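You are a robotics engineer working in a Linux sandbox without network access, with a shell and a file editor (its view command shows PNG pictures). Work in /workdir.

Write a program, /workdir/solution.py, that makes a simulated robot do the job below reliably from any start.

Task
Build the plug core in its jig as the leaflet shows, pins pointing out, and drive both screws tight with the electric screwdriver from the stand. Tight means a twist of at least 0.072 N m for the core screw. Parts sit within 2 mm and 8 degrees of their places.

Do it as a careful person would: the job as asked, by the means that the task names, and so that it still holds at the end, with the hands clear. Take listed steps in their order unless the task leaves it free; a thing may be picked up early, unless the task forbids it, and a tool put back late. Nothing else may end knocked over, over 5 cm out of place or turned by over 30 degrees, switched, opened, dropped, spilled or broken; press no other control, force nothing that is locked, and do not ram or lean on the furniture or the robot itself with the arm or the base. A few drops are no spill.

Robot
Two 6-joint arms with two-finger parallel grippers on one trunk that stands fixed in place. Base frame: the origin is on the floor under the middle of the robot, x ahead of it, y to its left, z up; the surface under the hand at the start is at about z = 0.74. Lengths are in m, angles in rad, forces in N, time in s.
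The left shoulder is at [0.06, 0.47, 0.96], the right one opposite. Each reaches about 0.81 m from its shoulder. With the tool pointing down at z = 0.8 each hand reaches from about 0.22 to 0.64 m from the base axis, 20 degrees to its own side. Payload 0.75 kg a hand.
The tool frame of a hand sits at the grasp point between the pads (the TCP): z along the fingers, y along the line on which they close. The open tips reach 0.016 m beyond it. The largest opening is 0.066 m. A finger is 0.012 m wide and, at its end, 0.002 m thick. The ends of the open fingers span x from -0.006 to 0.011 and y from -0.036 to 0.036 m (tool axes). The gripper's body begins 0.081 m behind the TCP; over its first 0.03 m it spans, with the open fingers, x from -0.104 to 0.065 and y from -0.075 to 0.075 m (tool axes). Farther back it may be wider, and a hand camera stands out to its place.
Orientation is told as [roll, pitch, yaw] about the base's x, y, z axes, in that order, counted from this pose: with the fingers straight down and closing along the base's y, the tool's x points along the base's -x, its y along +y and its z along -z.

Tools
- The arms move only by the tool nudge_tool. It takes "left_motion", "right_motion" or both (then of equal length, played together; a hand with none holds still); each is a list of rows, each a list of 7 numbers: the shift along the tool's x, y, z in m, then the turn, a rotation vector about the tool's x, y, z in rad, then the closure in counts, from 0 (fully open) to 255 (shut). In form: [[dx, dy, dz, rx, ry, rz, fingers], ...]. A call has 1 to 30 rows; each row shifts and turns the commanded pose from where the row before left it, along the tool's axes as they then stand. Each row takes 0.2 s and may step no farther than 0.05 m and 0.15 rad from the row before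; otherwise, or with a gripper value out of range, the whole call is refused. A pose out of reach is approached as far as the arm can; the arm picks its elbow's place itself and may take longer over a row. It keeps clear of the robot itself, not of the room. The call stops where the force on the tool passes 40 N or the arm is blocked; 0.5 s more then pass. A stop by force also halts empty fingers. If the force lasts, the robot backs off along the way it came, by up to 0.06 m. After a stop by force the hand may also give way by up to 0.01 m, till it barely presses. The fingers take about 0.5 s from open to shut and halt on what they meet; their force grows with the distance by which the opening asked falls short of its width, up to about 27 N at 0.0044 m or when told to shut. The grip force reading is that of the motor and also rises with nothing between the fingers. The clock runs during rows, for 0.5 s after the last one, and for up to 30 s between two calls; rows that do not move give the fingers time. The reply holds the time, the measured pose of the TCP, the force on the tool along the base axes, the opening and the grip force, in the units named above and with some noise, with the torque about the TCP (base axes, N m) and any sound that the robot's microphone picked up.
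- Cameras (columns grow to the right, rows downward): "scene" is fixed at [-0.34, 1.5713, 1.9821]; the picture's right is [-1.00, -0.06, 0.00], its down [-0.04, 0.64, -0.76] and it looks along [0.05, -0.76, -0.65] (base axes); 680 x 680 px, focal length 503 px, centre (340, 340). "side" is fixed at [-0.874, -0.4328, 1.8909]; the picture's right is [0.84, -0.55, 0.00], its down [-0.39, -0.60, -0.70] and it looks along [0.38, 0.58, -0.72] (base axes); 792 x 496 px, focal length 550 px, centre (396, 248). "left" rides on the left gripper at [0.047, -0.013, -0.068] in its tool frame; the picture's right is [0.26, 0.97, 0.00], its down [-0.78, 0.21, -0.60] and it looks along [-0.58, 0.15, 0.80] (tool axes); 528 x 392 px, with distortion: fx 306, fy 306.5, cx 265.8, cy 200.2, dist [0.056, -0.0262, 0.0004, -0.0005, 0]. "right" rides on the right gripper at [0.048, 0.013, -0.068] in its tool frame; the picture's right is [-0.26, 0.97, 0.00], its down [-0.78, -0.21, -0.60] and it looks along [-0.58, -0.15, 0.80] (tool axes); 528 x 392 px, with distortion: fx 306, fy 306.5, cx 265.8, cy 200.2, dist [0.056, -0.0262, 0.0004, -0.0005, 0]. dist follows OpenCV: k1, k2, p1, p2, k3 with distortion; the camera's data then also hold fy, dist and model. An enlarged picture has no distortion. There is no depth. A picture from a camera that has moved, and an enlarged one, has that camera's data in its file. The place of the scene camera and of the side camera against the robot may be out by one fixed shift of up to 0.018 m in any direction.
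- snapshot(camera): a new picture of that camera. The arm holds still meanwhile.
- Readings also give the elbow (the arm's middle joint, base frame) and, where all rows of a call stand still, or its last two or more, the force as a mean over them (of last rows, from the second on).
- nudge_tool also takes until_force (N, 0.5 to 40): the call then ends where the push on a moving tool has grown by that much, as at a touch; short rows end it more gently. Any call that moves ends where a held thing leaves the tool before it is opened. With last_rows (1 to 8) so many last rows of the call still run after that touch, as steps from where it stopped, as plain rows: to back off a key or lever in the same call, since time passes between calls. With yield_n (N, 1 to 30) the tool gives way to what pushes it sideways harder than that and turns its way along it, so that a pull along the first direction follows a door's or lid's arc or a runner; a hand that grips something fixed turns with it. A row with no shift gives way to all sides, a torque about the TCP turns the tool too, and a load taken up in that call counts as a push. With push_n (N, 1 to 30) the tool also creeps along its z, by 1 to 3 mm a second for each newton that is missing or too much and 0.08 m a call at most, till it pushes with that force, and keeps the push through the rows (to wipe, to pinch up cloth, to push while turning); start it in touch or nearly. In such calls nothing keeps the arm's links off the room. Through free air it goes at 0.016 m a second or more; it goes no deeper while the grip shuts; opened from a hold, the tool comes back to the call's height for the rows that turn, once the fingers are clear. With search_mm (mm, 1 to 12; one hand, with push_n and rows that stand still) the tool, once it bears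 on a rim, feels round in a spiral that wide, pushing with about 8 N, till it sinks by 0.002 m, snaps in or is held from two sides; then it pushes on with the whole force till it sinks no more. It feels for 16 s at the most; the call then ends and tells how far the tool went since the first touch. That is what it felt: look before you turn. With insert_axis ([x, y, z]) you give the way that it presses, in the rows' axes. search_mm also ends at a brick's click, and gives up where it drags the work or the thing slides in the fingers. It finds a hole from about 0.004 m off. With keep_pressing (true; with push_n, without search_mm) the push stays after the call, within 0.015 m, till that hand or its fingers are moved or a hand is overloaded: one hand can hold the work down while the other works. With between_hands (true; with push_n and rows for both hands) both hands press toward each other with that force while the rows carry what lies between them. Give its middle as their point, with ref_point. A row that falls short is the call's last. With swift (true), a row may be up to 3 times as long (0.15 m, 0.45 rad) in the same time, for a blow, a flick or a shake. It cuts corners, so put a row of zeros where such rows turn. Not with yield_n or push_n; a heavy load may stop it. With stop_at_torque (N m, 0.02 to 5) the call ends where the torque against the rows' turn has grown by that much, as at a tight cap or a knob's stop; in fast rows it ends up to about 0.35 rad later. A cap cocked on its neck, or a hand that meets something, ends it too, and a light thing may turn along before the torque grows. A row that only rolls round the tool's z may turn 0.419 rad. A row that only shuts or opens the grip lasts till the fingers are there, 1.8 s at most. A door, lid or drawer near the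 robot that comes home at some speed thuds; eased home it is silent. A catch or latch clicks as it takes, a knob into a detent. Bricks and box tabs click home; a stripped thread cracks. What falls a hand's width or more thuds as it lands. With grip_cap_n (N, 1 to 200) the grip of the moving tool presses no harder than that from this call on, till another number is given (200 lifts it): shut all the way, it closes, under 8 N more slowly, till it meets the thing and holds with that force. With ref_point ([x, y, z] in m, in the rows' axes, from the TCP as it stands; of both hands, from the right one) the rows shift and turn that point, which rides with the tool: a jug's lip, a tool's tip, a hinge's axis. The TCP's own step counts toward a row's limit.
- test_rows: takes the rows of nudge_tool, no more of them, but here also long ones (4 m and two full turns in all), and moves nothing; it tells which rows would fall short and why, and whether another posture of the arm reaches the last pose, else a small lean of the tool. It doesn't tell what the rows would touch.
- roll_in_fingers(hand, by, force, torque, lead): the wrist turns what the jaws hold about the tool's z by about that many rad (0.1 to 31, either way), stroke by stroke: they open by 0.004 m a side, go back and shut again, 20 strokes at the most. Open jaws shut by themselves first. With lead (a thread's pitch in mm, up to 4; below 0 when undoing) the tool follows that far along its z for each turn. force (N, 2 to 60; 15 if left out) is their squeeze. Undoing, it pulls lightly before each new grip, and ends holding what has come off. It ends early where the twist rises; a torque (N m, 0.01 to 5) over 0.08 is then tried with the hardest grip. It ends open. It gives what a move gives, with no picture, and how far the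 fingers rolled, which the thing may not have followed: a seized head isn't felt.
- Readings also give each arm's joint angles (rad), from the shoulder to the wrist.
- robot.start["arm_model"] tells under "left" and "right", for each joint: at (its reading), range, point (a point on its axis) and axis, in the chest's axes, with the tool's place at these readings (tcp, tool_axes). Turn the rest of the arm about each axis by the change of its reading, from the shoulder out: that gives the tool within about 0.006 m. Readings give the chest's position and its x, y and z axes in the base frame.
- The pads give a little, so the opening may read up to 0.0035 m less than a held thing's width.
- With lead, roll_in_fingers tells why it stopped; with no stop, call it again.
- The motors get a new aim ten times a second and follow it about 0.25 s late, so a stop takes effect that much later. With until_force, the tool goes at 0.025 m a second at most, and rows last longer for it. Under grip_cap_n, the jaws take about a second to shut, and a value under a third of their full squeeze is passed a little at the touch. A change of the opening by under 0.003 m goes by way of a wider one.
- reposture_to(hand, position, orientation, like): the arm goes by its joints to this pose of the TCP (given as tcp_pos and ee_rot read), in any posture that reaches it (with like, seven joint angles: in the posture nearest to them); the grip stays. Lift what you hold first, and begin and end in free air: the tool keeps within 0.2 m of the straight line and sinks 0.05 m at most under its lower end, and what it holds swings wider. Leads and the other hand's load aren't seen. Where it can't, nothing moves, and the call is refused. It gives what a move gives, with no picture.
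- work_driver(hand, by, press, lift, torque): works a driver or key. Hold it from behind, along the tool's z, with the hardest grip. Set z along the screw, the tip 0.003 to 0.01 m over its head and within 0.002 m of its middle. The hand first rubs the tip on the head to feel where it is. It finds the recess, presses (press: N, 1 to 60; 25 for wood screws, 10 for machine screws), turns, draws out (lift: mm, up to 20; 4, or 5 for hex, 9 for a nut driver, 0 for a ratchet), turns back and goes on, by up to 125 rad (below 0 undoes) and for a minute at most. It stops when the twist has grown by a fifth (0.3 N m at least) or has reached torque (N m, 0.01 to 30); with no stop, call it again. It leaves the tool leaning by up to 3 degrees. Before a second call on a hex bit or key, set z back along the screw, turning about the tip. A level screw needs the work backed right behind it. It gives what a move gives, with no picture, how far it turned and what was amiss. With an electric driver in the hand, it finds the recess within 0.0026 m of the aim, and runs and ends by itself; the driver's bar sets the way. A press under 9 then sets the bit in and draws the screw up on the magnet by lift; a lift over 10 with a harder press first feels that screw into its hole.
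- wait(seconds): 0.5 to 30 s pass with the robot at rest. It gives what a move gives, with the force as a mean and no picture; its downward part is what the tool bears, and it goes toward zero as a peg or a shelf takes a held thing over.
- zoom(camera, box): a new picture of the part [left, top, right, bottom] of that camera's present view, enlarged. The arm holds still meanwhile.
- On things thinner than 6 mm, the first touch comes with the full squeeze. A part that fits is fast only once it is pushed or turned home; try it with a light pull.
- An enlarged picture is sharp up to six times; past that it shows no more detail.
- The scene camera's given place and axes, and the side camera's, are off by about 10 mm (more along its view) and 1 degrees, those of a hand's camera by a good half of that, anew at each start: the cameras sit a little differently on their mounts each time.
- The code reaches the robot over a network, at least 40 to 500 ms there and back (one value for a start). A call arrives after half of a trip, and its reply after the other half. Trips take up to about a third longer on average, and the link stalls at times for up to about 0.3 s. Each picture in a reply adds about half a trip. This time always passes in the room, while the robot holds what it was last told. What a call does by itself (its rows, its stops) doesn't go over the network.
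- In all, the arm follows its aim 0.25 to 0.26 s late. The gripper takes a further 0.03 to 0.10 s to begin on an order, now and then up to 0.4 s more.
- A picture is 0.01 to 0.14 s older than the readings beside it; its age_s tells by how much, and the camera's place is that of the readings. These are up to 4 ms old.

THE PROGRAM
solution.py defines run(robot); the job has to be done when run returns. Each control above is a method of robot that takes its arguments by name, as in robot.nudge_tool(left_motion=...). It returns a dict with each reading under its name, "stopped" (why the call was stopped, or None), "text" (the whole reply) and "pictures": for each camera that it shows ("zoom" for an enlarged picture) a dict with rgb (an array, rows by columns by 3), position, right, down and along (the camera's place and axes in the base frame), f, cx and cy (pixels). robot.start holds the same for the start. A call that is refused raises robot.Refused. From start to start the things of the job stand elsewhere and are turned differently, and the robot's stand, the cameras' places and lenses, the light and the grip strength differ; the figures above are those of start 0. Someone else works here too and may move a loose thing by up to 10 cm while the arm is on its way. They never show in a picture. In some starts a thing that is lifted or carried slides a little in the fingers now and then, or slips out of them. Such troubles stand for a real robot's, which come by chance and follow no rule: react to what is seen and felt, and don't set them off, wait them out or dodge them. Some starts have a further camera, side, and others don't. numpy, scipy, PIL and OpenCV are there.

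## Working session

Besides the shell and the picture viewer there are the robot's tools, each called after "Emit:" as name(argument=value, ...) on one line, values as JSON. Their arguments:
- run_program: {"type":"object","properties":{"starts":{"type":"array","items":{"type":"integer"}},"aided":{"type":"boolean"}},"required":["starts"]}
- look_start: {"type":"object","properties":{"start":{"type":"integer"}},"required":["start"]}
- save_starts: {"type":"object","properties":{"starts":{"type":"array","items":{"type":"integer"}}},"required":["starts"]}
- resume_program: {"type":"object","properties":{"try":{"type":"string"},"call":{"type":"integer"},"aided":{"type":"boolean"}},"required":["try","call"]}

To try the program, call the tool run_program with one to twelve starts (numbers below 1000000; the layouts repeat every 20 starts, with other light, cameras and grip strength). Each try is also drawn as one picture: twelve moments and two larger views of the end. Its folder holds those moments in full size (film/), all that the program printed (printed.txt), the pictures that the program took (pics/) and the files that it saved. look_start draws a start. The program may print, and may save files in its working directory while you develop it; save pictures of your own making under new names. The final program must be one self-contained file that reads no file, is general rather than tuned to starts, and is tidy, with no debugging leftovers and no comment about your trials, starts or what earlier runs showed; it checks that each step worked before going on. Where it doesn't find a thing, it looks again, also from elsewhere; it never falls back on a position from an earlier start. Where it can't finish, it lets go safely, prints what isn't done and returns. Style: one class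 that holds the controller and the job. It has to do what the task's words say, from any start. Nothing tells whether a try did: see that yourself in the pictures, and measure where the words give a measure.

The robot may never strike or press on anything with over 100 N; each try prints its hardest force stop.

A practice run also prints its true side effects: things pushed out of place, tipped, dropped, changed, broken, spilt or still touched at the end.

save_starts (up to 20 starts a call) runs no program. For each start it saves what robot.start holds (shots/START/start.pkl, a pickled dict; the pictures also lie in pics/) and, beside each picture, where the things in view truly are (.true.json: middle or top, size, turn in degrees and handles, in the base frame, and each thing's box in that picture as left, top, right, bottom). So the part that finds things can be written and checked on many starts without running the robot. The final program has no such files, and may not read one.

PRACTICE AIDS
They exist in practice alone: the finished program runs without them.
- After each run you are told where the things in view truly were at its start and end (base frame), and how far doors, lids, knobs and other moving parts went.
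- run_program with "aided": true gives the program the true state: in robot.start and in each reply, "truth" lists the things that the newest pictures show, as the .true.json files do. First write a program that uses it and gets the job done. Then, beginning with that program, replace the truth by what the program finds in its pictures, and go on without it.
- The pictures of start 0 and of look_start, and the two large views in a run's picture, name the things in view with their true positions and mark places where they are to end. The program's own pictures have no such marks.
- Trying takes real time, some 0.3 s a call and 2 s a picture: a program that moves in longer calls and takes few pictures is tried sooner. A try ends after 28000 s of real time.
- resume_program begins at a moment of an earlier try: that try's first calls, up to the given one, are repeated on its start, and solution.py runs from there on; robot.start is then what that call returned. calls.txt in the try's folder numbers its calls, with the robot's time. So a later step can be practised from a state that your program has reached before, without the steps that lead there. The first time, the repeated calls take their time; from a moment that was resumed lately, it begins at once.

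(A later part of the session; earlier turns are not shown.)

```bash
cd /workdir; cat src/e_job.py
```

```text
# ---------------------------------------------------------------- the job

# The leaflet's steps in their order: each part, what it goes into, and where.
SEATS = {
    "shell": ("jig", at(0, 0, JIG_FLOOR)),
    "first fork": ("shell", at(5.95, 6.78, SLOT_FLOOR)),
    "second fork": ("shell", at(5.95, -6.78, SLOT_FLOOR)),
    "divider": ("shell", at(5.45, 0, SLOT_FLOOR)),
    "cutout": ("shell", at(-14.05, 0, SLOT_FLOOR)),
    "carrier": ("shell", at(26.5, 0, SLOT_FLOOR)),
    "cover": ("shell", at(0, 0, SHELL_FLANGE)),
    "first screw": ("cover", at(0, SCREW_HOLE, 4)),
    "second screw": ("cover", at(0, -SCREW_HOLE, 4)),
}
STEPS = tuple(SEATS)
# Once it is screwed shut, a core that has left its jig is put back as a whole.
SEATS["core"] = SEATS["shell"]
SEAT_DEPTHS = {"shell": 6, "fork": 8, "divider": 8, "cutout": 8, "carrier": 8, "cover": 4, "screw": 12, "core": 6}
GUIDED = 4
ENTRY_TILTS = {"shell": (1.5, 1.5), "fork": (9, 3.5), "divider": (10, 3), "cutout": (5, 6), "carrier": (4, 5),
               "cover": (-1, -1), "screw": (5, 5), "core": (1.5, 1.5)}
SCREWS = ("first screw", "second screw")
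DRIVER_SOCKET = at(0, 0, 6)
DRIVER_TURNS = np.array([0, 15, -15, 45, -45, 90, -90, 135, -135, 180])
DRIVER_WEIGHT, DRIVING_PRESS = 2.5, 16.0
COLOURS = {"holder": "orange", "tray": "blue", "stand": "pale", "jig": "pale", "shell": "grey", "cover": "grey",
           "cutout": "pale", "fork": "brass", "divider": "black", "carrier": "black", "screw": "black",
           "driver": "black", "core": "grey"}
BOLTED = ("stand", "jig")
FIXTURES = ("holder", "tray", *BOLTED)
NAMES = (*FIXTURES, *SEATS, "driver", "leaflet")

ARM_DOUBT = np.r_[np.array([1.2, 1.2, 1.5, 2.5, 2.5, 2.5]) * DEG, 0.02, 0.02, spread(1.5, 1.5, 1.5, 0.5, 0.5, 0.5),
                  np.full(3, 1.0 * MM)]
FAR, CLOSE = spread(15, 15, 10, 3, 3, 4), spread(5, 5, 2, 0.2, 0.2, 3)
SEATED, UNPROVEN = spread(0.5, 0.5, 0.003, 0.01, 0.01, 2), spread(0.4, 0.4, 2, 2, 2, 3)
THREADED, LOOSE = spread(0.25, 0.25, 3, 0.01, 0.01, 0.01), spread(3, 3, 0.15, 3, 3, 6)
HELD, HELD_DRIVER = spread(1.5, 0.3, 0.15, 0.4, 3, 1.5), spread(3, 0.3, 3, 0.3, 3, 0.5)
PINCHED, MEASURED = spread(0.2, 0.2, 0.01, 0.02, 0.02, 1.5), np.full(6, 1e-6)
LYING, LEANING = spread(1.5, 1.5, 0.3, 2, 2, 6), spread(1.5, 1.5, 0.3, 5, 5, 9)
POCKETED, TOTTERING = spread(0.7, 0.7, 0.1, 0.5, 0.5, 2.5), spread(0.7, 0.7, 0.3, 12, 12, 0.01)
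TOUCH, BUMP = 3.0, 14.0
HOVER = 0.035
DETOUR = 8.0
OPEN = 66.0


def worth(guess):
    """How well pictures bear out a guess at a part's pose; lying flat is likelier than leaning."""
    return evidence(guess["bodies"]) * (0.7 if guess["rest"] is None else 1)


class PlugCoreJob:
    """The controller of both arms and the job that they do.

    A step that goes wrong but can be tried again raises InterruptedError; RuntimeError ends the job.
    """

    def __init__(self, robot):
        self.robot = robot
        self.joints, self.aim, self.mount, self.nominal_mount = {}, {}, {}, {}
        self.bias = {hand: np.zeros(6) for hand in HANDS}
        self.lean = {hand: np.zeros(6) for hand in HANDS}
        self.closure = {hand: 0 for hand in HANDS}
        self.load = {hand: 0.0 for hand in HANDS}
        self.parked = set()
        self.take(robot.start)
        # One Kalman filter holds the errors of both arms and the places of all free-standing things.
        sizes = [len(ARM_DOUBT)] * 2 + [4] * len(NAMES)
        self.slots = dict(zip(HANDS + NAMES, np.split(np.arange(sum(sizes)), np.cumsum(sizes))))
        self.estimate = np.zeros(sum(sizes))
        self.covariance = np.diag(np.r_[ARM_DOUBT, ARM_DOUBT, np.zeros(4 * len(NAMES))] ** 2)
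        # What bears each thing (None if it stands free), its pose on that, and the socket's pose if it is in one.
        self.base, self.local, self.socket = {}, {}, {}
        self.done, self.loose, self.last_seen = set(), list(SCREWS), {}
        self.large_parts = ("shell", "cover")
        self.overviews = []
        self.setbacks, self.chance = 0, np.random.default_rng(0)

    # ------------------------------------------------------------ where things are

    def tool(self, hand):
        return true_pose(hand, self.joints[hand], self.estimate[self.slots[hand]])

    def camera(self, hand):
        return self.tool(hand) @ self.mount[hand]

    def joints_for(self, hand, poses):
        """The readings at which the tool truly has one or many poses."""
        errors = self.estimate[self.slots[hand]]
        joints = backward(hand, frame(None, -errors[14:]) @ poses @ inverse(moved(np.eye(4), errors[8:14])))
        return joints - joint_errors(joints - joint_errors(joints, errors), errors)

    def pose_of(self, name, estimate=None):
        if name in HANDS:
            return self.tool(name)
        if self.base[name]:
            return self.pose_of(self.base[name]) @ self.local[name]
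        place = (self.estimate if estimate is None else estimate)[self.slots[name]]
        return frame(about_z(place[3]), place[:3]) @ self.local[name]

    def stack_under(self, name):
        """The thing and all that bears it, from the bottom up."""
        return [*self.stack_under(self.base[name]), name] if self.base.get(name) else [name]

    def note_standing(self, name, pose, doubt=0.1, height_doubt=0.3 * MM):
        self.base[name], self.local[name], self.socket[name] = None, frame(pose[:3, :3]), None
        self.restart(self.slots[name], np.r_[pose[:3, 3], 0], [doubt, doubt, height_doubt, 10 * doubt])

    def restart(self, slot, values, doubts):
        self.estimate[slot] = values
        self.covariance[slot, :] = self.covariance[:, slot] = 0
        self.covariance[slot, slot] = np.square(doubts)

    def note_carried(self, name, base, pose):
        self.base[name], self.local[name], self.socket[name] = base, inverse(self.pose_of(base)) @ pose, None

    def note_seated(self, name, base, socket):
        self.base[name], self.local[name], self.socket[name] = base, socket, socket

    def forget(self, name):
        self.last_seen[name] = self.middle_of(name)
        for other in [other for other in self.base if name in self.stack_under(other)]:
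            del self.base[other]

    def learn(self, hand, name, seen, doubt):
        """Corrects the arm's errors and the thing's place by the pose in which the camera saw it."""
        def surprise(estimate):
            camera = true_pose(hand, self.joints[hand], estimate[self.slots[hand]]) @ self.mount[hand]
            return step_between(seen, inverse(camera) @ self.pose_of(name, estimate) @ inverse(self.local[name]))

        slot = self.slots[name]
        if name not in BOLTED:
            self.covariance[slot, slot] += np.square([1 * MM, 1 * MM, 0, 1 * DEG])
        along_sight = np.r_[0.004 * seen[:3, 3] @ seen[:3, :3], 0, 0, 0]
        noise = 9 * doubt + np.diag(spread(0.15, 0.15, 0.15, 0.4, 0.4, 0.3) ** 2) + np.outer(along_sight, along_sight)
        estimate, slopes = self.estimate, np.zeros((6, len(self.estimate)))
        for first in (True, False, False):
            gap = surprise(estimate)
            for index in np.r_[self.slots[hand], slot]:
                slopes[:, index] = (surprise(estimate + 1e-5 * (np.arange(len(estimate)) == index)) - gap) / 1e-5
            was_moved = first and gap @ np.linalg.solve(slopes @ self.covariance @ slopes.T + noise, gap) > 25
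            if was_moved and name not in BOLTED:
                self.covariance[slot, slot] += np.square([30 * MM, 30 * MM, 0, 20 * DEG])
            gain = self.covariance @ slopes.T @ np.linalg.inv(slopes @ self.covariance @ slopes.T + noise)
            estimate = self.estimate - gain @ (gap + slopes @ (self.estimate - estimate))
        self.estimate, self.covariance = estimate, self.covariance - gain @ slopes @ self.covariance
        self.covariance = (self.covariance + self.covariance.T) / 2

    # ------------------------------------------------------------ moving

    def take(self, reply):
        self.reading = reply
        for hand in HANDS:
            rotation = Rotation.from_euler("xyz", reply[hand + "_ee_rot"]).as_matrix() @ FINGERS_DOWN
            self.joints[hand] = backward(hand, frame(rotation, reply[hand + "_tcp_pos"]))

    def opening(self, hand):
        return self.reading[hand + "_width"] / MM

    def force(self, hand):
        """What pushes on the tool, the weight of what it carries aside."""
        felt = self.reading.get(hand + "_mean force", self.reading[hand + "_contact_force"])
        return np.array(felt) + UP * self.weight_in(hand)

    def weight_in(self, hand):
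        return DRIVER_WEIGHT * (self.base.get("driver") == hand)

    def aim_for(self, hand, joints):
        """The aim at which the joints, friction aside, come to rest at those angles."""
        return joints - sag(hand, joints, self.load[hand] + self.weight_in(hand)) + self.bias[hand]

    def reset_aim(self, hand):
        """Makes the commanded pose known, without moving far; stops and long runs of rows let it stray."""
        self.lean[hand], self.bias[hand], self.load[hand] = np.zeros(6), np.zeros(6), 0.0
        for height in range(0, 60, 5):
            pose = raised(forward(hand, self.aim_for(hand, self.joints[hand])), height * MM)
            angles = Rotation.from_matrix(pose[:3, :3] @ FINGERS_DOWN).as_euler("xyz")
            with contextlib.suppress(self.robot.Refused):
                self.take(self.robot.reposture_to(hand=hand, position=pose[:3, 3].tolist(), orientation=angles.tolist(),
                                                  like=list(self.reading[hand + "_joint angles"])))
                self.aim[hand] = backward(hand, pose)
                return
        raise RuntimeError(f"the {hand} arm cannot move from where it is")

    def send(self, hand, aims):
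        """Commands the joints' aims row by row."""
        rows = []
        for aim in aims:
            for count in itertools.count(2):
                poses = [forward(hand, joints) for joints in np.linspace(self.aim[hand], aim, count)]
                steps = np.array([step_between(*pair) for pair in zip(poses, poses[1:])])
                if length(steps[:, :3]).max() < 0.047 and length(steps[:, 3:]).max() < 0.145:
                    break
            rows += [step + [self.closure[hand]] for step in steps.tolist()]
            self.aim[hand] = aim
        for first in range(0, len(rows), 30):
            self.take(self.robot.nudge_tool(**{hand + "_motion": rows[first:first + 30]}))
            shortfalls = [text for key, text in self.reading.items() if key.startswith(hand + " hand out of reach")]
            for reason in filter(None, [self.reading["stopped"], *shortfalls]):
                self.reset_aim(hand)
                raise InterruptedError(reason)

    def steer(self, hand, route, free=True, extra=0.0):
        """Leads the joints along a route, aiming far enough ahead to overcome their friction.

        In free air, what the joints still lack afterwards is added to later aims.
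        """
        here, lean, aims = self.joints[hand], self.lean[hand], []
        play = PLAY + PLAY_PER_NEWTON * self.weight_in(hand)
        for joints in route:
            share = np.clip((joints - here) / (0.0006, 0.001, 0.002, 0.002, 0.002, 0.004), -1, 1)
            here, lean = joints, share * play + (1 - abs(share)) * lean
            aims.append(self.aim_for(hand, joints) + lean)
        self.send(hand, np.array(aims) + extra)
        ahead = here + lean - self.joints[hand]
        self.lean[hand] = np.clip(ahead, -play, play)
        if free and length(self.force(hand) * (0.4, 0.4, 1)) < TOUCH + 0.5:
            change = (ahead - self.lean[hand]) * (0.7, 0.7, 0.6, 0.4, 0.25, 0.4)
            self.bias[hand] = np.clip(self.bias[hand] + change, -0.025, 0.025)

    def approach(self, hand, goal, point=TIP, tolerance=0.7 * MM, tries=6, stride=8 * MM):
        """Brings a point of the tool straight to its goal, correcting by the readings on the way."""
        start = self.tool(hand)
        way = gap_between(start, goal, point)
        count = int(length(way[:3]) / stride) + 1
        for k in range(1, count + tries):
            share = min(k / count, 1)
            rotation = turn(share * way[3:]) @ start[:3, :3]
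            target = frame(rotation, apply(start, point) + share * way[:3] - rotation @ point)
            self.steer(hand, [self.joints_toward(hand, target, point)])
            if length(self.force(hand)) > BUMP:
                self.relax(hand)
                raise InterruptedError("the hand has met something")
            gap = gap_between(self.tool(hand), goal, point)
            if k >= count and length(gap[:3] * (1, 1, 0.7)) < tolerance and length(gap[3:]) < 20 * tolerance:
                break

    def lower(self, hand, goal, point=TIP, stride=2 * MM, touch=TOUCH):
        """Lets a point of the tool down till it is at its goal or something bears it."""
        def left():
            return -gap_between(self.tool(hand), goal, point)[2]

        weight = self.load[hand]
        for _ in range(int(left() / stride) + 6):
            before = left()
            if before < 0.7 * MM or self.force(hand)[2] > touch:
                break
            self.steer(hand, [self.joints_toward(hand, raised(goal, max(before - stride, 0)), point)], False)
            self.load[hand] -= 1.0 * (before - left() < 0.3 * MM)
        self.load[hand] = weight

    def press(self, hand, joints, force, rows=1):
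        """Holds the joints at those angles while the hand presses straight down with a force."""
        self.lean[hand], self.load[hand] = np.zeros(6), -force
        self.send(hand, [self.aim_for(hand, joints)] * rows)

    def relax(self, hand):
        """Takes the push off the joints, so that the arm stays put when the fingers open or shut."""
        self.press(hand, self.joints[hand], 0.0)

    def joints_toward(self, hand, goal, point):
        """Joints that put the point at its goal, sparing the sticky big joints where the wrist can do it."""
        gap = gap_between(self.tool(hand), goal, point)
        if length(gap[:3]) > 4 * MM or length(gap[3:]) > 3 * DEG:
            return self.joints_for(hand, goal)
        weights = 1 / spread(0.2, 0.2, 0.4, 0.6, 0.6, 0.6)
        slopes = arm_jacobian(hand, self.joints[hand], point) * weights[:, None]
        reluctance = np.array([0.006, 0.006, 0.003, 0.02, 0.02, 0.05]) ** -2
        return self.joints[hand] + np.linalg.solve(slopes.T @ slopes + np.diag(reluctance), slopes.T @ (gap * weights))

    def set_fingers(self, hand, opening):
        self.closure[hand] = int(round(255 * (1 - np.clip(opening / OPEN, 0, 1))))
        self.send(hand, [self.aim[hand]])

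    def obstacles(self, *ignored):
        return height_maps([{"model": SHAPES[kind_of(name)], "pose": self.pose_of(name)}
                            for name, base in self.base.items() if name not in ignored and base not in HANDS])

    def clearance(self, hand, poses, opening, maps):
        """For each pose of the tool, the height to spare under hand and forearm."""
< truncated lines 282-397 >
...doubt"])
            elif name in seen:
                self.local[name] = inverse(poses[base]) @ poses[name]
        return seen

    def find_mount(self, hand):
        """Finds how the camera sits on the hand from the outline of its fingers."""
        fits = []
        for opening in (40, OPEN):
            self.set_fingers(hand, opening)
            picture = self.picture(hand)
            pose = inverse(self.nominal_mount[hand])
            fingers = {"name": "fingers", "model": fingers_shape(self.opening(hand)), "pose": pose,
                       "groups": ["fingers"], "fitted": True}
            groups = {"fingers": {"pose": pose, "spread": spread(6, 6, 6, 0.4, 0.4, 0.4), "step": np.zeros(6)}}
            trials = [np.r_[pose[2, :3] * depth * MM, 0, 0, 0] for depth in range(-12, 13, 3)]
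            step = best_shift(shrunk(picture, 3), [fingers], groups, "fingers", GREEN, 25, trials)[1]
            move_group([fingers], groups, "fingers", step)
            fits += [body for body in track(picture, [fingers], groups)[0] if body["match"] > 0.55]
        if fits:
            steps = [step_between(pose, body["pose"]) for body in fits]
            self.mount[hand] = inverse(moved(pose, np.mean(steps, 0)))
        return bool(fits)

    def scan(self, hand):
        """Looks over the hand's whole view for those large things whose places are unknown."""
        wide = self.picture(hand)
        masks = colour_masks(wide)
        self.overviews.append((hand, self.joints[hand], wide, masks))
        for name in FIXTURES:
            if name in self.base and self.share_in_view(hand, wide, name) > 0.7:
                if not self.study(hand, wide, {name: FAR}) and name not in BOLTED:
                    self.forget(name)
        for name in (*FIXTURES, *self.large_parts, *{"driver"} & set(self.last_seen)):
            for votes, point in self.patches(hand, wide, masks, name) if name not in self.base else ():
                if self.recognise(hand, wide, votes, point, name):
                    break
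        return wide, masks

    def share_in_view(self, hand, picture, name):
        bodies, _ = self.scene(hand, {})
        body = next(body for body in bodies if body["name"] == name)
        pixels = project(picture, apply(body["pose"], body["model"]["points"]))
        free = sample(render(picture, bodies[:1], GREEN)[2], pixels, cv2.INTER_NEAREST) < 0
        return np.mean(free & np.all((pixels > 0) & (pixels < picture["rgb"].shape[1::-1]), 1))

    def votes_for(self, hand, picture, masks, name):
        """For each pixel 1 if it has the thing's colour, -1 if not, and 0 if something known may have it there."""
        colour, (bodies, _) = COLOURS[kind_of(name)], self.scene(hand, {})
        shades, _, owners = render(picture, bodies, GREEN)
        alike = [number for number, body in enumerate(bodies)
                 if body["name"] in ("fingers", "driver", "leaflet") or COLOURS[kind_of(body["name"])] == colour]
        known = np.isin(owners, alike) | (colour == "black") & (shades.max(2) < 70)
        return np.float32(np.where(masks[colour], 1, -1) * (cv2.dilate(np.uint8(known), np.ones((5, 5))) == 0))

    def patches(self, hand, picture, masks, name):
        """Patches of the thing's colour and size that nothing known explains: votes for it, and its place."""
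        kind, camera, votes = kind_of(name), self.camera(hand), self.votes_for(hand, picture, masks, name)
        mark, size = (masks["red"], 0.02) if kind == "stand" else (masks[COLOURS[kind]], size_of(name))
        heights = self.obstacles(*NAMES * (name in FIXTURES))[0] + (0.108 if kind == "stand" else 0.006)
        found = []
        for outline in cv2.findContours(np.uint8(mark & (votes != 0)), cv2.RETR_LIST, cv2.CHAIN_APPROX_NONE)[0]:
            if cv2.contourArea(outline, True) < -6:
                middle, sides, _ = cv2.minAreaRect(outline)
                depths = np.arange(0.05, 0.7, MM)
                sight = apply(camera, np.outer(depths, sight_lines(picture, middle)))
                hit = np.argmax(sight[:, 2] < height_under(heights, sight))
                ratio = (max(sides) + 1) * depths[hit] / picture["f"] / size
                if hit and 0.4 < ratio < 1.7 and self.on_bench(sight[hit]):
                    found.append((abs(np.log(ratio)), sight[hit]))
        return [(votes, point) for _, point in sorted(found, key=lambda patch: patch[0])[:3]]

    def on_bench(self, points, margin=0.0):
        """Whether points lie over this station's part of the bench, to which the jig is bolted."""
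        if "jig" not in self.base:
            return np.all(abs(points[..., :2] - (0.44, 0)) < (0.28, 0.52), -1)
        return np.all(abs(apply(inverse(self.pose_of("jig")), points)[..., :2]) + margin < (0.385, 0.23), -1)

    def likely_poses(self, hand, picture, votes, spot, kind, rests, count, reach):
        """The attitudes and poses (camera frame) in which a thing near that spot fits the picture, best first."""
        options, stride = [], 6 if size_of(kind) > 0.1 else 15
        for rest in rests:
            yaws = np.arange(0, 360 if abs(rest[2, 2]) < 0.999 else ALIKE_AFTER.get(kind, 360), stride) - 180
            poses = inverse(self.camera(hand)) @ np.array([frame(about_z(yaw * DEG), spot) @ rest for yaw in yaws])
            options += [(score, kind, rest, pose)
                        for score, pose in outline_fits(picture, votes, SHAPES[kind], poses, reach)[:count]]
        return [option[1:] for option in sorted(options, key=lambda option: -option[0]) if option[0] > 0.3]

    def best_pose(self, hand, picture, name, options, doubt):
        """Fits the options to the picture's edges and returns the best one's body, with its attitude and doubt."""
        fits = []
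        for kind, rest, pose in options:
            bodies = self.scene(hand, {})[0][:1 if name in FIXTURES else None]
            bodies.append({"name": name, "kind": kind, "rest": rest, "model": SHAPES[kind], "pose": pose,
                           "groups": [name], "fitted": True})
            if kind == "stand":
                bodies.insert(1, dict(bodies[-1], name="driver", model=SHAPES["driver"], fitted=False))
            pivot = frame(self.camera(hand)[:3, :3].T, pose[:3, 3])
            groups = {name: {"pose": pivot, "spread": doubt, "step": np.zeros(6)}}
            refine(shrunk(picture, 3), bodies, groups, GREEN, (8, 5, 3))
            fits.append((bodies, groups))
        fits = [track(picture, *fit) for fit in sorted(fits, key=lambda fit: -evidence(fit[0]))[:4]]
        bodies, groups = max(fits, key=lambda fit: evidence(fit[0]))
        return dict(bodies[-1], doubt=groups[name].get("doubt"))

    def recognise(self, hand, wide, votes, point, name):
        """Tries a large thing in every attitude on a patch of its colour, and notes it if it fits."""
        kind, size = kind_of(name), size_of(name)
        spot = np.r_[point[:2], TABLE if name in FIXTURES else height_under(self.obstacles()[0], point)]
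        options = [option for rival in (("shell", "cover") if kind in ("shell", "cover") else (kind,))
                   for option in self.likely_poses(hand, wide, votes, spot, rival, resting_poses(rival), 8, size / 3)]
        if not options:
            return False
        close = self.picture(hand, apply(self.camera(hand) @ options[0][2], SHAPES[kind]["points"].mean(0)),
                             0.8 * size + 0.01)
        found = [self.best_pose(hand, close, name, options, spread(15, 15, 10, 3, 3, 10))]
        prop = self.prop_near(spot, size) if name in self.last_seen and name not in FIXTURES else None
        if prop and found[0]["match"] < 0.75 and name != "driver":
            options += self.likely_poses(hand, wide, votes, spot, kind, leaning_poses(kind), 2, size / 3)
            found.append(self.best_pose(hand, close, name, options, spread(5, 5, 5, 12, 12, 12)))
        body = max(found, key=lambda body: evidence([body]))
        hidden = body["shown"] < 1.3 * size / body["pose"][2, 3] * close["f"]
        if hidden or body["kind"] != kind or body["match"] < (0.8 if name in BOLTED else 0.6):
            return False
        pose = self.camera(hand) @ body["pose"]
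        rest = max(resting_poses(kind), key=lambda rest: rest[2, :3] @ pose[2, :3])
        if prop and rest[2, :3] @ pose[2, :3] < np.cos(6 * DEG):
            self.note_carried(name, prop, pose)
            return True
        self.note_standing(name, laid_flat(pose, rest, spot[2]), height_doubt=(0.3 if name in FIXTURES else 2) * MM)
        self.learn(hand, name, body["pose"] @ inverse(self.local[name]), body["doubt"])
        if name == "stand" and "driver" not in (*self.base, *self.last_seen):
            self.note_seated("driver", "stand", DRIVER_SOCKET)
        return True

    def close_look(self, hand, name, point, reach):
        """A close picture of where a small part may lie, and its likeliest poses there, each with its attitude."""
        kind, size = kind_of(name), size_of(name)
        prop = self.prop_near(point, size)
        if prop:
            self.study(hand, self.picture(hand, point, 0.07), self.doubts_about(hand, prop))
        look = self.picture(hand, point, reach + size)
        look.update(camera=self.camera(hand), bodies=self.scene(hand, {})[0])
        brush = np.ones((2 + int(MM / length(point - look["camera"][:3, 3]) * look["f"]),) * 2)
        edges = cv2.morphologyEx(render(look, look["bodies"], GREEN)[0].sum(2), cv2.MORPH_GRADIENT, brush)
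        look["known"] = dict(look, edges=np.float32(edges > 0))
        votes = look["votes"] = self.votes_for(hand, look, colour_masks(look), name)
        spot, options, guesses = np.r_[point[:2], height_under(self.obstacles()[0], point)], [], []
        for flat in (True, False)[:1 + bool(prop)]:
            rests = resting_poses(kind) if flat else leaning_poses(kind)
            for _, rest, pose in self.likely_poses(hand, look, votes, spot, kind, rests, 3 if flat else 1, reach)[:8]:
                options.append((rest if flat else None, look["camera"] @ pose))
        if prop == "holder":
            pockets = [self.pose_of(prop) @ at(*POCKETS[other], SLOT_FLOOR) for other in POCKETS if kind in other]
            options += [(None, pose) for pose in pockets if length(pose[:3, 3] - point) < reach + size / 2]
        for rest, pose in options:
            pose, bodies = fit_to_looks([look], SHAPES[kind], pose, LEANING if rest is None else LYING)
            guesses.append({"pose": pose, "rest": rest, "bodies": bodies})
        return look, sorted(guesses, key=worth, reverse=True)[:5]

    def identify(self, name, look, guesses):
        """Tests guesses at a small part's pose from two more sides, and notes the best if it holds."""
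        model, looks = SHAPES[kind_of(name)], [look]
        point = apply(guesses[0]["pose"], model["points"].mean(0))
        views = self.views_of(point, 0.15, (5, -10, 20), 0.7) + self.views_of(point, 0.24, (5, -10, 20, -30), 0.5)
        for hand, pose in views[:2]:
            self.travel(hand, pose)
            look, more = self.close_look(hand, name, point, 10 * MM)
            looks, guesses = looks + [look], guesses + more
        heights = self.obstacles()[0]
        for guess in guesses:
            pose, rest = fit_to_looks(looks, model, guess["pose"], LOOSE)[0], guess["rest"]
            if rest is not None:
                points = apply(pose, np.vstack([model["points"], model["centre"]]))
                floors = height_under(heights, points)
                pose = laid_flat(pose, rest, floors[abs(floors - points[:, 2].min()).argmin()])
            guess.update(pose=pose, bodies=fit_to_looks(looks, model, pose, spread(1.5, 1.5, 0.15, 1, 1, 1.8))[1])
        best = max(guesses, key=worth)
        if not views or evidence(best["bodies"]) < 130 or np.mean([body["match"] for body in best["bodies"]]) < 0.68:
            return False
        if best["rest"] is None:
            self.note_carried(name, self.prop_near(point, 0.1), best["pose"])
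        else:
            self.note_standing(name, best["pose"], 5 * MM)
        return True

    def prop_near(self, point, reach):
        """The fixture, if any, against which a thing at that point may lean."""
        gaps = [(max((abs(apply(inverse(self.pose_of(name)), point)) - SHAPES[name]["points"].max(0))[:2]), name)
                for name in FIXTURES if name in self.base]
        return min(gaps + [(reach / 2, "")])[1]

    def find_leaflet(self):
        """Finds the leaflet's easel as a long straight border between green table and white paper."""
        cell = 0.005
        ground = lattice(np.arange(0, 1.1, cell), np.arange(-0.8, 0.8, cell), [TABLE]).reshape(220, 320, 3)
        green = pale = np.zeros(ground.shape[:2], bool)
        for hand, joints, picture, masks in self.overviews:
            camera = true_pose(hand, joints, self.estimate[self.slots[hand]]) @ self.mount[hand]
            pixels = np.float32(project(picture, apply(inverse(camera), ground)))
            green = green | (cv2.remap(np.uint8(masks["green"]), pixels, None, cv2.INTER_NEAREST) > 0)
            pale = pale | (cv2.remap(np.uint8(masks["pale"]), pixels, None, cv2.INTER_NEAREST) > 0)
        votes = np.float32(np.where(green, -1, pale))
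        offsets = lattice(np.arange(-55, 56), np.arange(-55, 56), [0]).reshape(111, 111, 3) * cell
        fits = []
        for yaw in np.arange(-135, -44, 1.5) * DEG:
            along, back, _ = np.moveaxis(offsets @ about_z(yaw), -1, 0)
            stencil = np.where((abs(along) < 0.21) & (back > 0), 1, -1) * (abs(along) < 0.25) * (abs(back) < 0.03)
            scores = cv2.filter2D(votes, -1, np.float32(stencil / abs(stencil).sum())) * (ground[..., 0] < 0.75)
            scores *= abs(ground[..., 1]) < 0.45
            fits.append((scores.max(), frame(about_z(yaw), ground.reshape(-1, 3)[scores.argmax()])))
        score, pose = max(fits, key=lambda fit: fit[0])
        if score > 0.45:
            self.note_standing("leaflet", pose)
            for name in [name for name in SEATS if name in self.base]:
                along, back, _ = apply(inverse(pose), self.middle_of(name))
                if back > 0 and abs(along) < 0.21 + back:
                    del self.base[name]

    def survey(self):
        """Looks over the bench from above with both hands."""
        for hand in HANDS:
            self.reset_aim(hand)
        for pitch, heading in ((-8, 0), (5, 20), (-15, -20)):
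            for hand, side in (("right", -1), ("left", 1)):
                for y in (0.02, 0.14, 0.26)[::-side]:
                    self.travel(hand, hand_pose((0.25, side * y, 1.04), -side * (8 + heading) * DEG, pitch * DEG))
                    if hand in self.mount or self.find_mount(hand):
                        self.scan(hand)
            self.find_leaflet()
            if all(name in self.base for name in (*FIXTURES, "leaflet")):
                break
```

```bash
cd /workdir; sed -n 278,400p src/e_job.py
```

```text
                            for name, base in self.base.items() if name not in ignored and base not in HANDS])

    def clearance(self, hand, poses, opening, maps):
        """For each pose of the tool, the height to spare under hand and forearm."""
        spare = [headroom(heights, poses, points) - margin * MM
                 for heights, points, margin in zip(maps, hand_points(opening), (0.6, 2, 7))]
        forearm = forearm_points(hand, backward(hand, poses))
        return np.min([*spare, np.min(forearm[..., 2] - height_under(maps[-1], forearm), 1)], 0)

    def route_to(self, hand, goal):
        """Joint angles, row by row, that lift the hand over what stands between it and the goal."""
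        start, maps = self.tool(hand), self.obstacles()
        errors = self.estimate[self.slots[hand]]
        load = [apply(self.local[name], SHAPES[kind_of(name)]["points"][::4])
                for name, base in self.base.items() if base == hand]
        best = (-np.inf, None)
        for rise, pull in sorted(itertools.product((0, 0.03, 0.06, 0.1, 0.15, 0.21, 0.28), (0, 0.05, 0.11)), key=sum):
            level = min(start[2, 3], goal[2, 3]) + rise
            up, down = (self.joints_for(hand, np.array([raised(pose, share * max(level - pose[2, 3], 0))
                                                        for share in (0, 0.33, 0.67, 1)])) for pose in (start, goal))
            middle = forward(hand, (up[-1] + down[-1]) / 2)
            middle = backward(hand, shifted(middle, pull * unit((SHOULDERS[hand] - middle[:3, 3]) * (1, 0.3, 0))))
            corners = np.vstack([up, np.r_[middle[:3], (up[-1, 3:] + down[-1, 3:]) / 2], down[::-1]])
            corners[1:-1] = np.clip(corners[1:-1], LOWEST - 0.1, HIGHEST + 0.03)
            effort = np.r_[0, np.cumsum(length(np.diff(corners, axis=0) / (0.07, 0.07, 0.12, 0.14, 0.14, 0.14)))]
            eased = np.sin(np.linspace(0, np.pi / 2, int(1.3 * effort[-1]) + 4)[1:]) ** 2 * effort[-1]
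            route, probes = (np.stack([np.interp(marks, effort, column) for column in corners.T], 1)
                             for marks in (eased, np.arange(0, effort[-1] + 0.2, 0.2)))
            poses = np.array([true_pose(hand, joints, errors) for joints in probes])
            tight, wide = (np.min([self.clearance(hand, poses, self.opening(hand), maps[k:])]
                                  + [headroom(maps[2 * k], poses, points) for points in load], 0) for k in (0, 1))
            from_ends = np.min([length(poses[:, :3, 3] - end[:3, 3]) + 0.1 * length(poses[:, :3, 0] - end[:3, 0])
                                for end in (start, goal)], 0)
            score = (10 * np.minimum(tight - min(tight[0], 0), 0).min()
                     + np.minimum(wide - 0.012, 0)[from_ends > 0.03].sum() / 100)
            best = max(best, (score, route), key=lambda option: option[0])
            if score == 0:
                break
        return best[1]

    def travel(self, hand, goal):
        other = HANDS[hand == "left"]
        if other not in self.parked and other not in self.base.values():
            self.park(other)
        self.parked.discard(hand)
        if abs(self.bias[hand]).max() > 0.012 and hand not in self.base.values():
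            self.reset_aim(hand)
        self.restart(self.slots[hand][14:], 0, ARM_DOUBT[14:])
        route = self.route_to(hand, goal)
        self.steer(hand, [*route, route[-1]])

    def park(self, hand):
        self.steer(hand, self.route_to(hand, hand_pose((0.3, SHOULDERS[hand][1] * 1.12, 1.03), 0, 0)))
        self.parked.add(hand)

    # ------------------------------------------------------------ looking

    def picture(self, hand, centre=None, radius=0.0):
        """A picture of the hand's camera, enlarged to a ball round `centre` if that is given."""
        lens = self.robot.start["pictures"][hand]
        size = full = np.array(lens["rgb"].shape[1::-1])
        corner = np.zeros(2)
        if centre is not None:
            point = apply(inverse(self.camera(hand)), centre)
            size = full * np.clip(2 * radius / max(point[2], NEAR) * lens["f"] / full[1], 1 / 6, 1)
            corner = np.clip(project(as_picture(lens), point) - size / 2, 0, full - size)
        shot = self.robot.zoom(camera=hand, box=np.r_[corner, corner + size].astype(int).tolist())["pictures"]["zoom"]
        axes = Rotation.from_matrix(np.c_[shot["right"], shot["down"], shot["along"]]).as_matrix()
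        camera = frame(axes, shot["position"])
        self.nominal_mount.setdefault(hand, inverse(forward(hand, self.joints[hand])) @ camera)
        self.joints[hand] = backward(hand, camera @ inverse(self.nominal_mount[hand]))
        return as_picture(shot)

    def scene(self, hand, doubts):
        """Bodies and groups as the camera should see them; a free-standing thing doubted carries all that stand."""
        to_camera = inverse(self.camera(hand))
        bodies = [{"name": "fingers", "model": fingers_shape(self.opening(hand)), "pose": inverse(self.mount[hand]),
                   "groups": [], "fitted": False}]
        groups, anchor = dict.fromkeys(doubts), [name for name in doubts if not self.base[name]]
        for name in self.base:
            pose, stack = to_camera @ self.pose_of(name), self.stack_under(name)
            carriers = [other for other in doubts if other in stack or other in anchor and hand not in stack]
            bodies.append({"name": name, "model": lit(SHAPES[kind_of(name)], self.pose_of(name)), "pose": pose,
                           "groups": carriers, "fitted": name in doubts, "match": 0.0, "shown": 0.0})
            if name in doubts:
                pivot, step = pose, np.zeros(6)
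                if self.socket[name] is not None:
                    step = step_between(self.socket[name], self.local[name])
                elif self.base[name] == hand:
                    pivot = facing(apply(bodies[0]["pose"], PAD), bodies[0]["pose"][:3, 1])
                elif self.base[name]:
                    pivot = facing(apply(to_camera, self.middle_of(name)))
                else:
                    pivot = pose @ inverse(self.local[name])
                groups[name] = {"pose": pivot, "spread": doubts[name], "step": step, "groups": carriers}
        return bodies, groups

    def match_needed(self, picture, bodies, number):
        """How well a body's edges must match; an empty pocket has much the outline of its part, but not its colour."""
        name = bodies[number]["name"]
        if self.base[name] != "holder":
            return 0.7 if name in POCKETS else 0.55
        masks, area = colour_masks(picture), render(picture, bodies, GREEN)[2] == number
        return 0.5 if np.sum((masks[COLOURS[kind_of(name)]] | masks["grey"]) & area) > 0.08 * area.sum() else 0.87

    def study(self, hand, picture, doubts):
        """Fits the doubted things to a picture and notes their poses; returns how well those seen match.

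        If the first is a free-standing thing, it is the mark by which the arm's readings are corrected.
        """
        bodies, groups = track(picture, *self.scene(hand, doubts))
        seen = {body["name"]: body["match"] for number, body in enumerate(bodies)
                if body["fitted"] and body["shown"] > 60 and body["match"] > self.match_needed(picture, bodies, number)}
        poses = {hand: inverse(self.mount[hand]), **{body["name"]: body["pose"] for body in bodies}}
        for name, group in groups.items():
            base = self.base[name]
            if not base and name not in seen:
                return {}
            if not base:
                self.learn(hand, name, group["pose"], group["doubt"])
            elif name in seen:
                self.local[name] = inverse(poses[base]) @ poses[name]
        return seen
```

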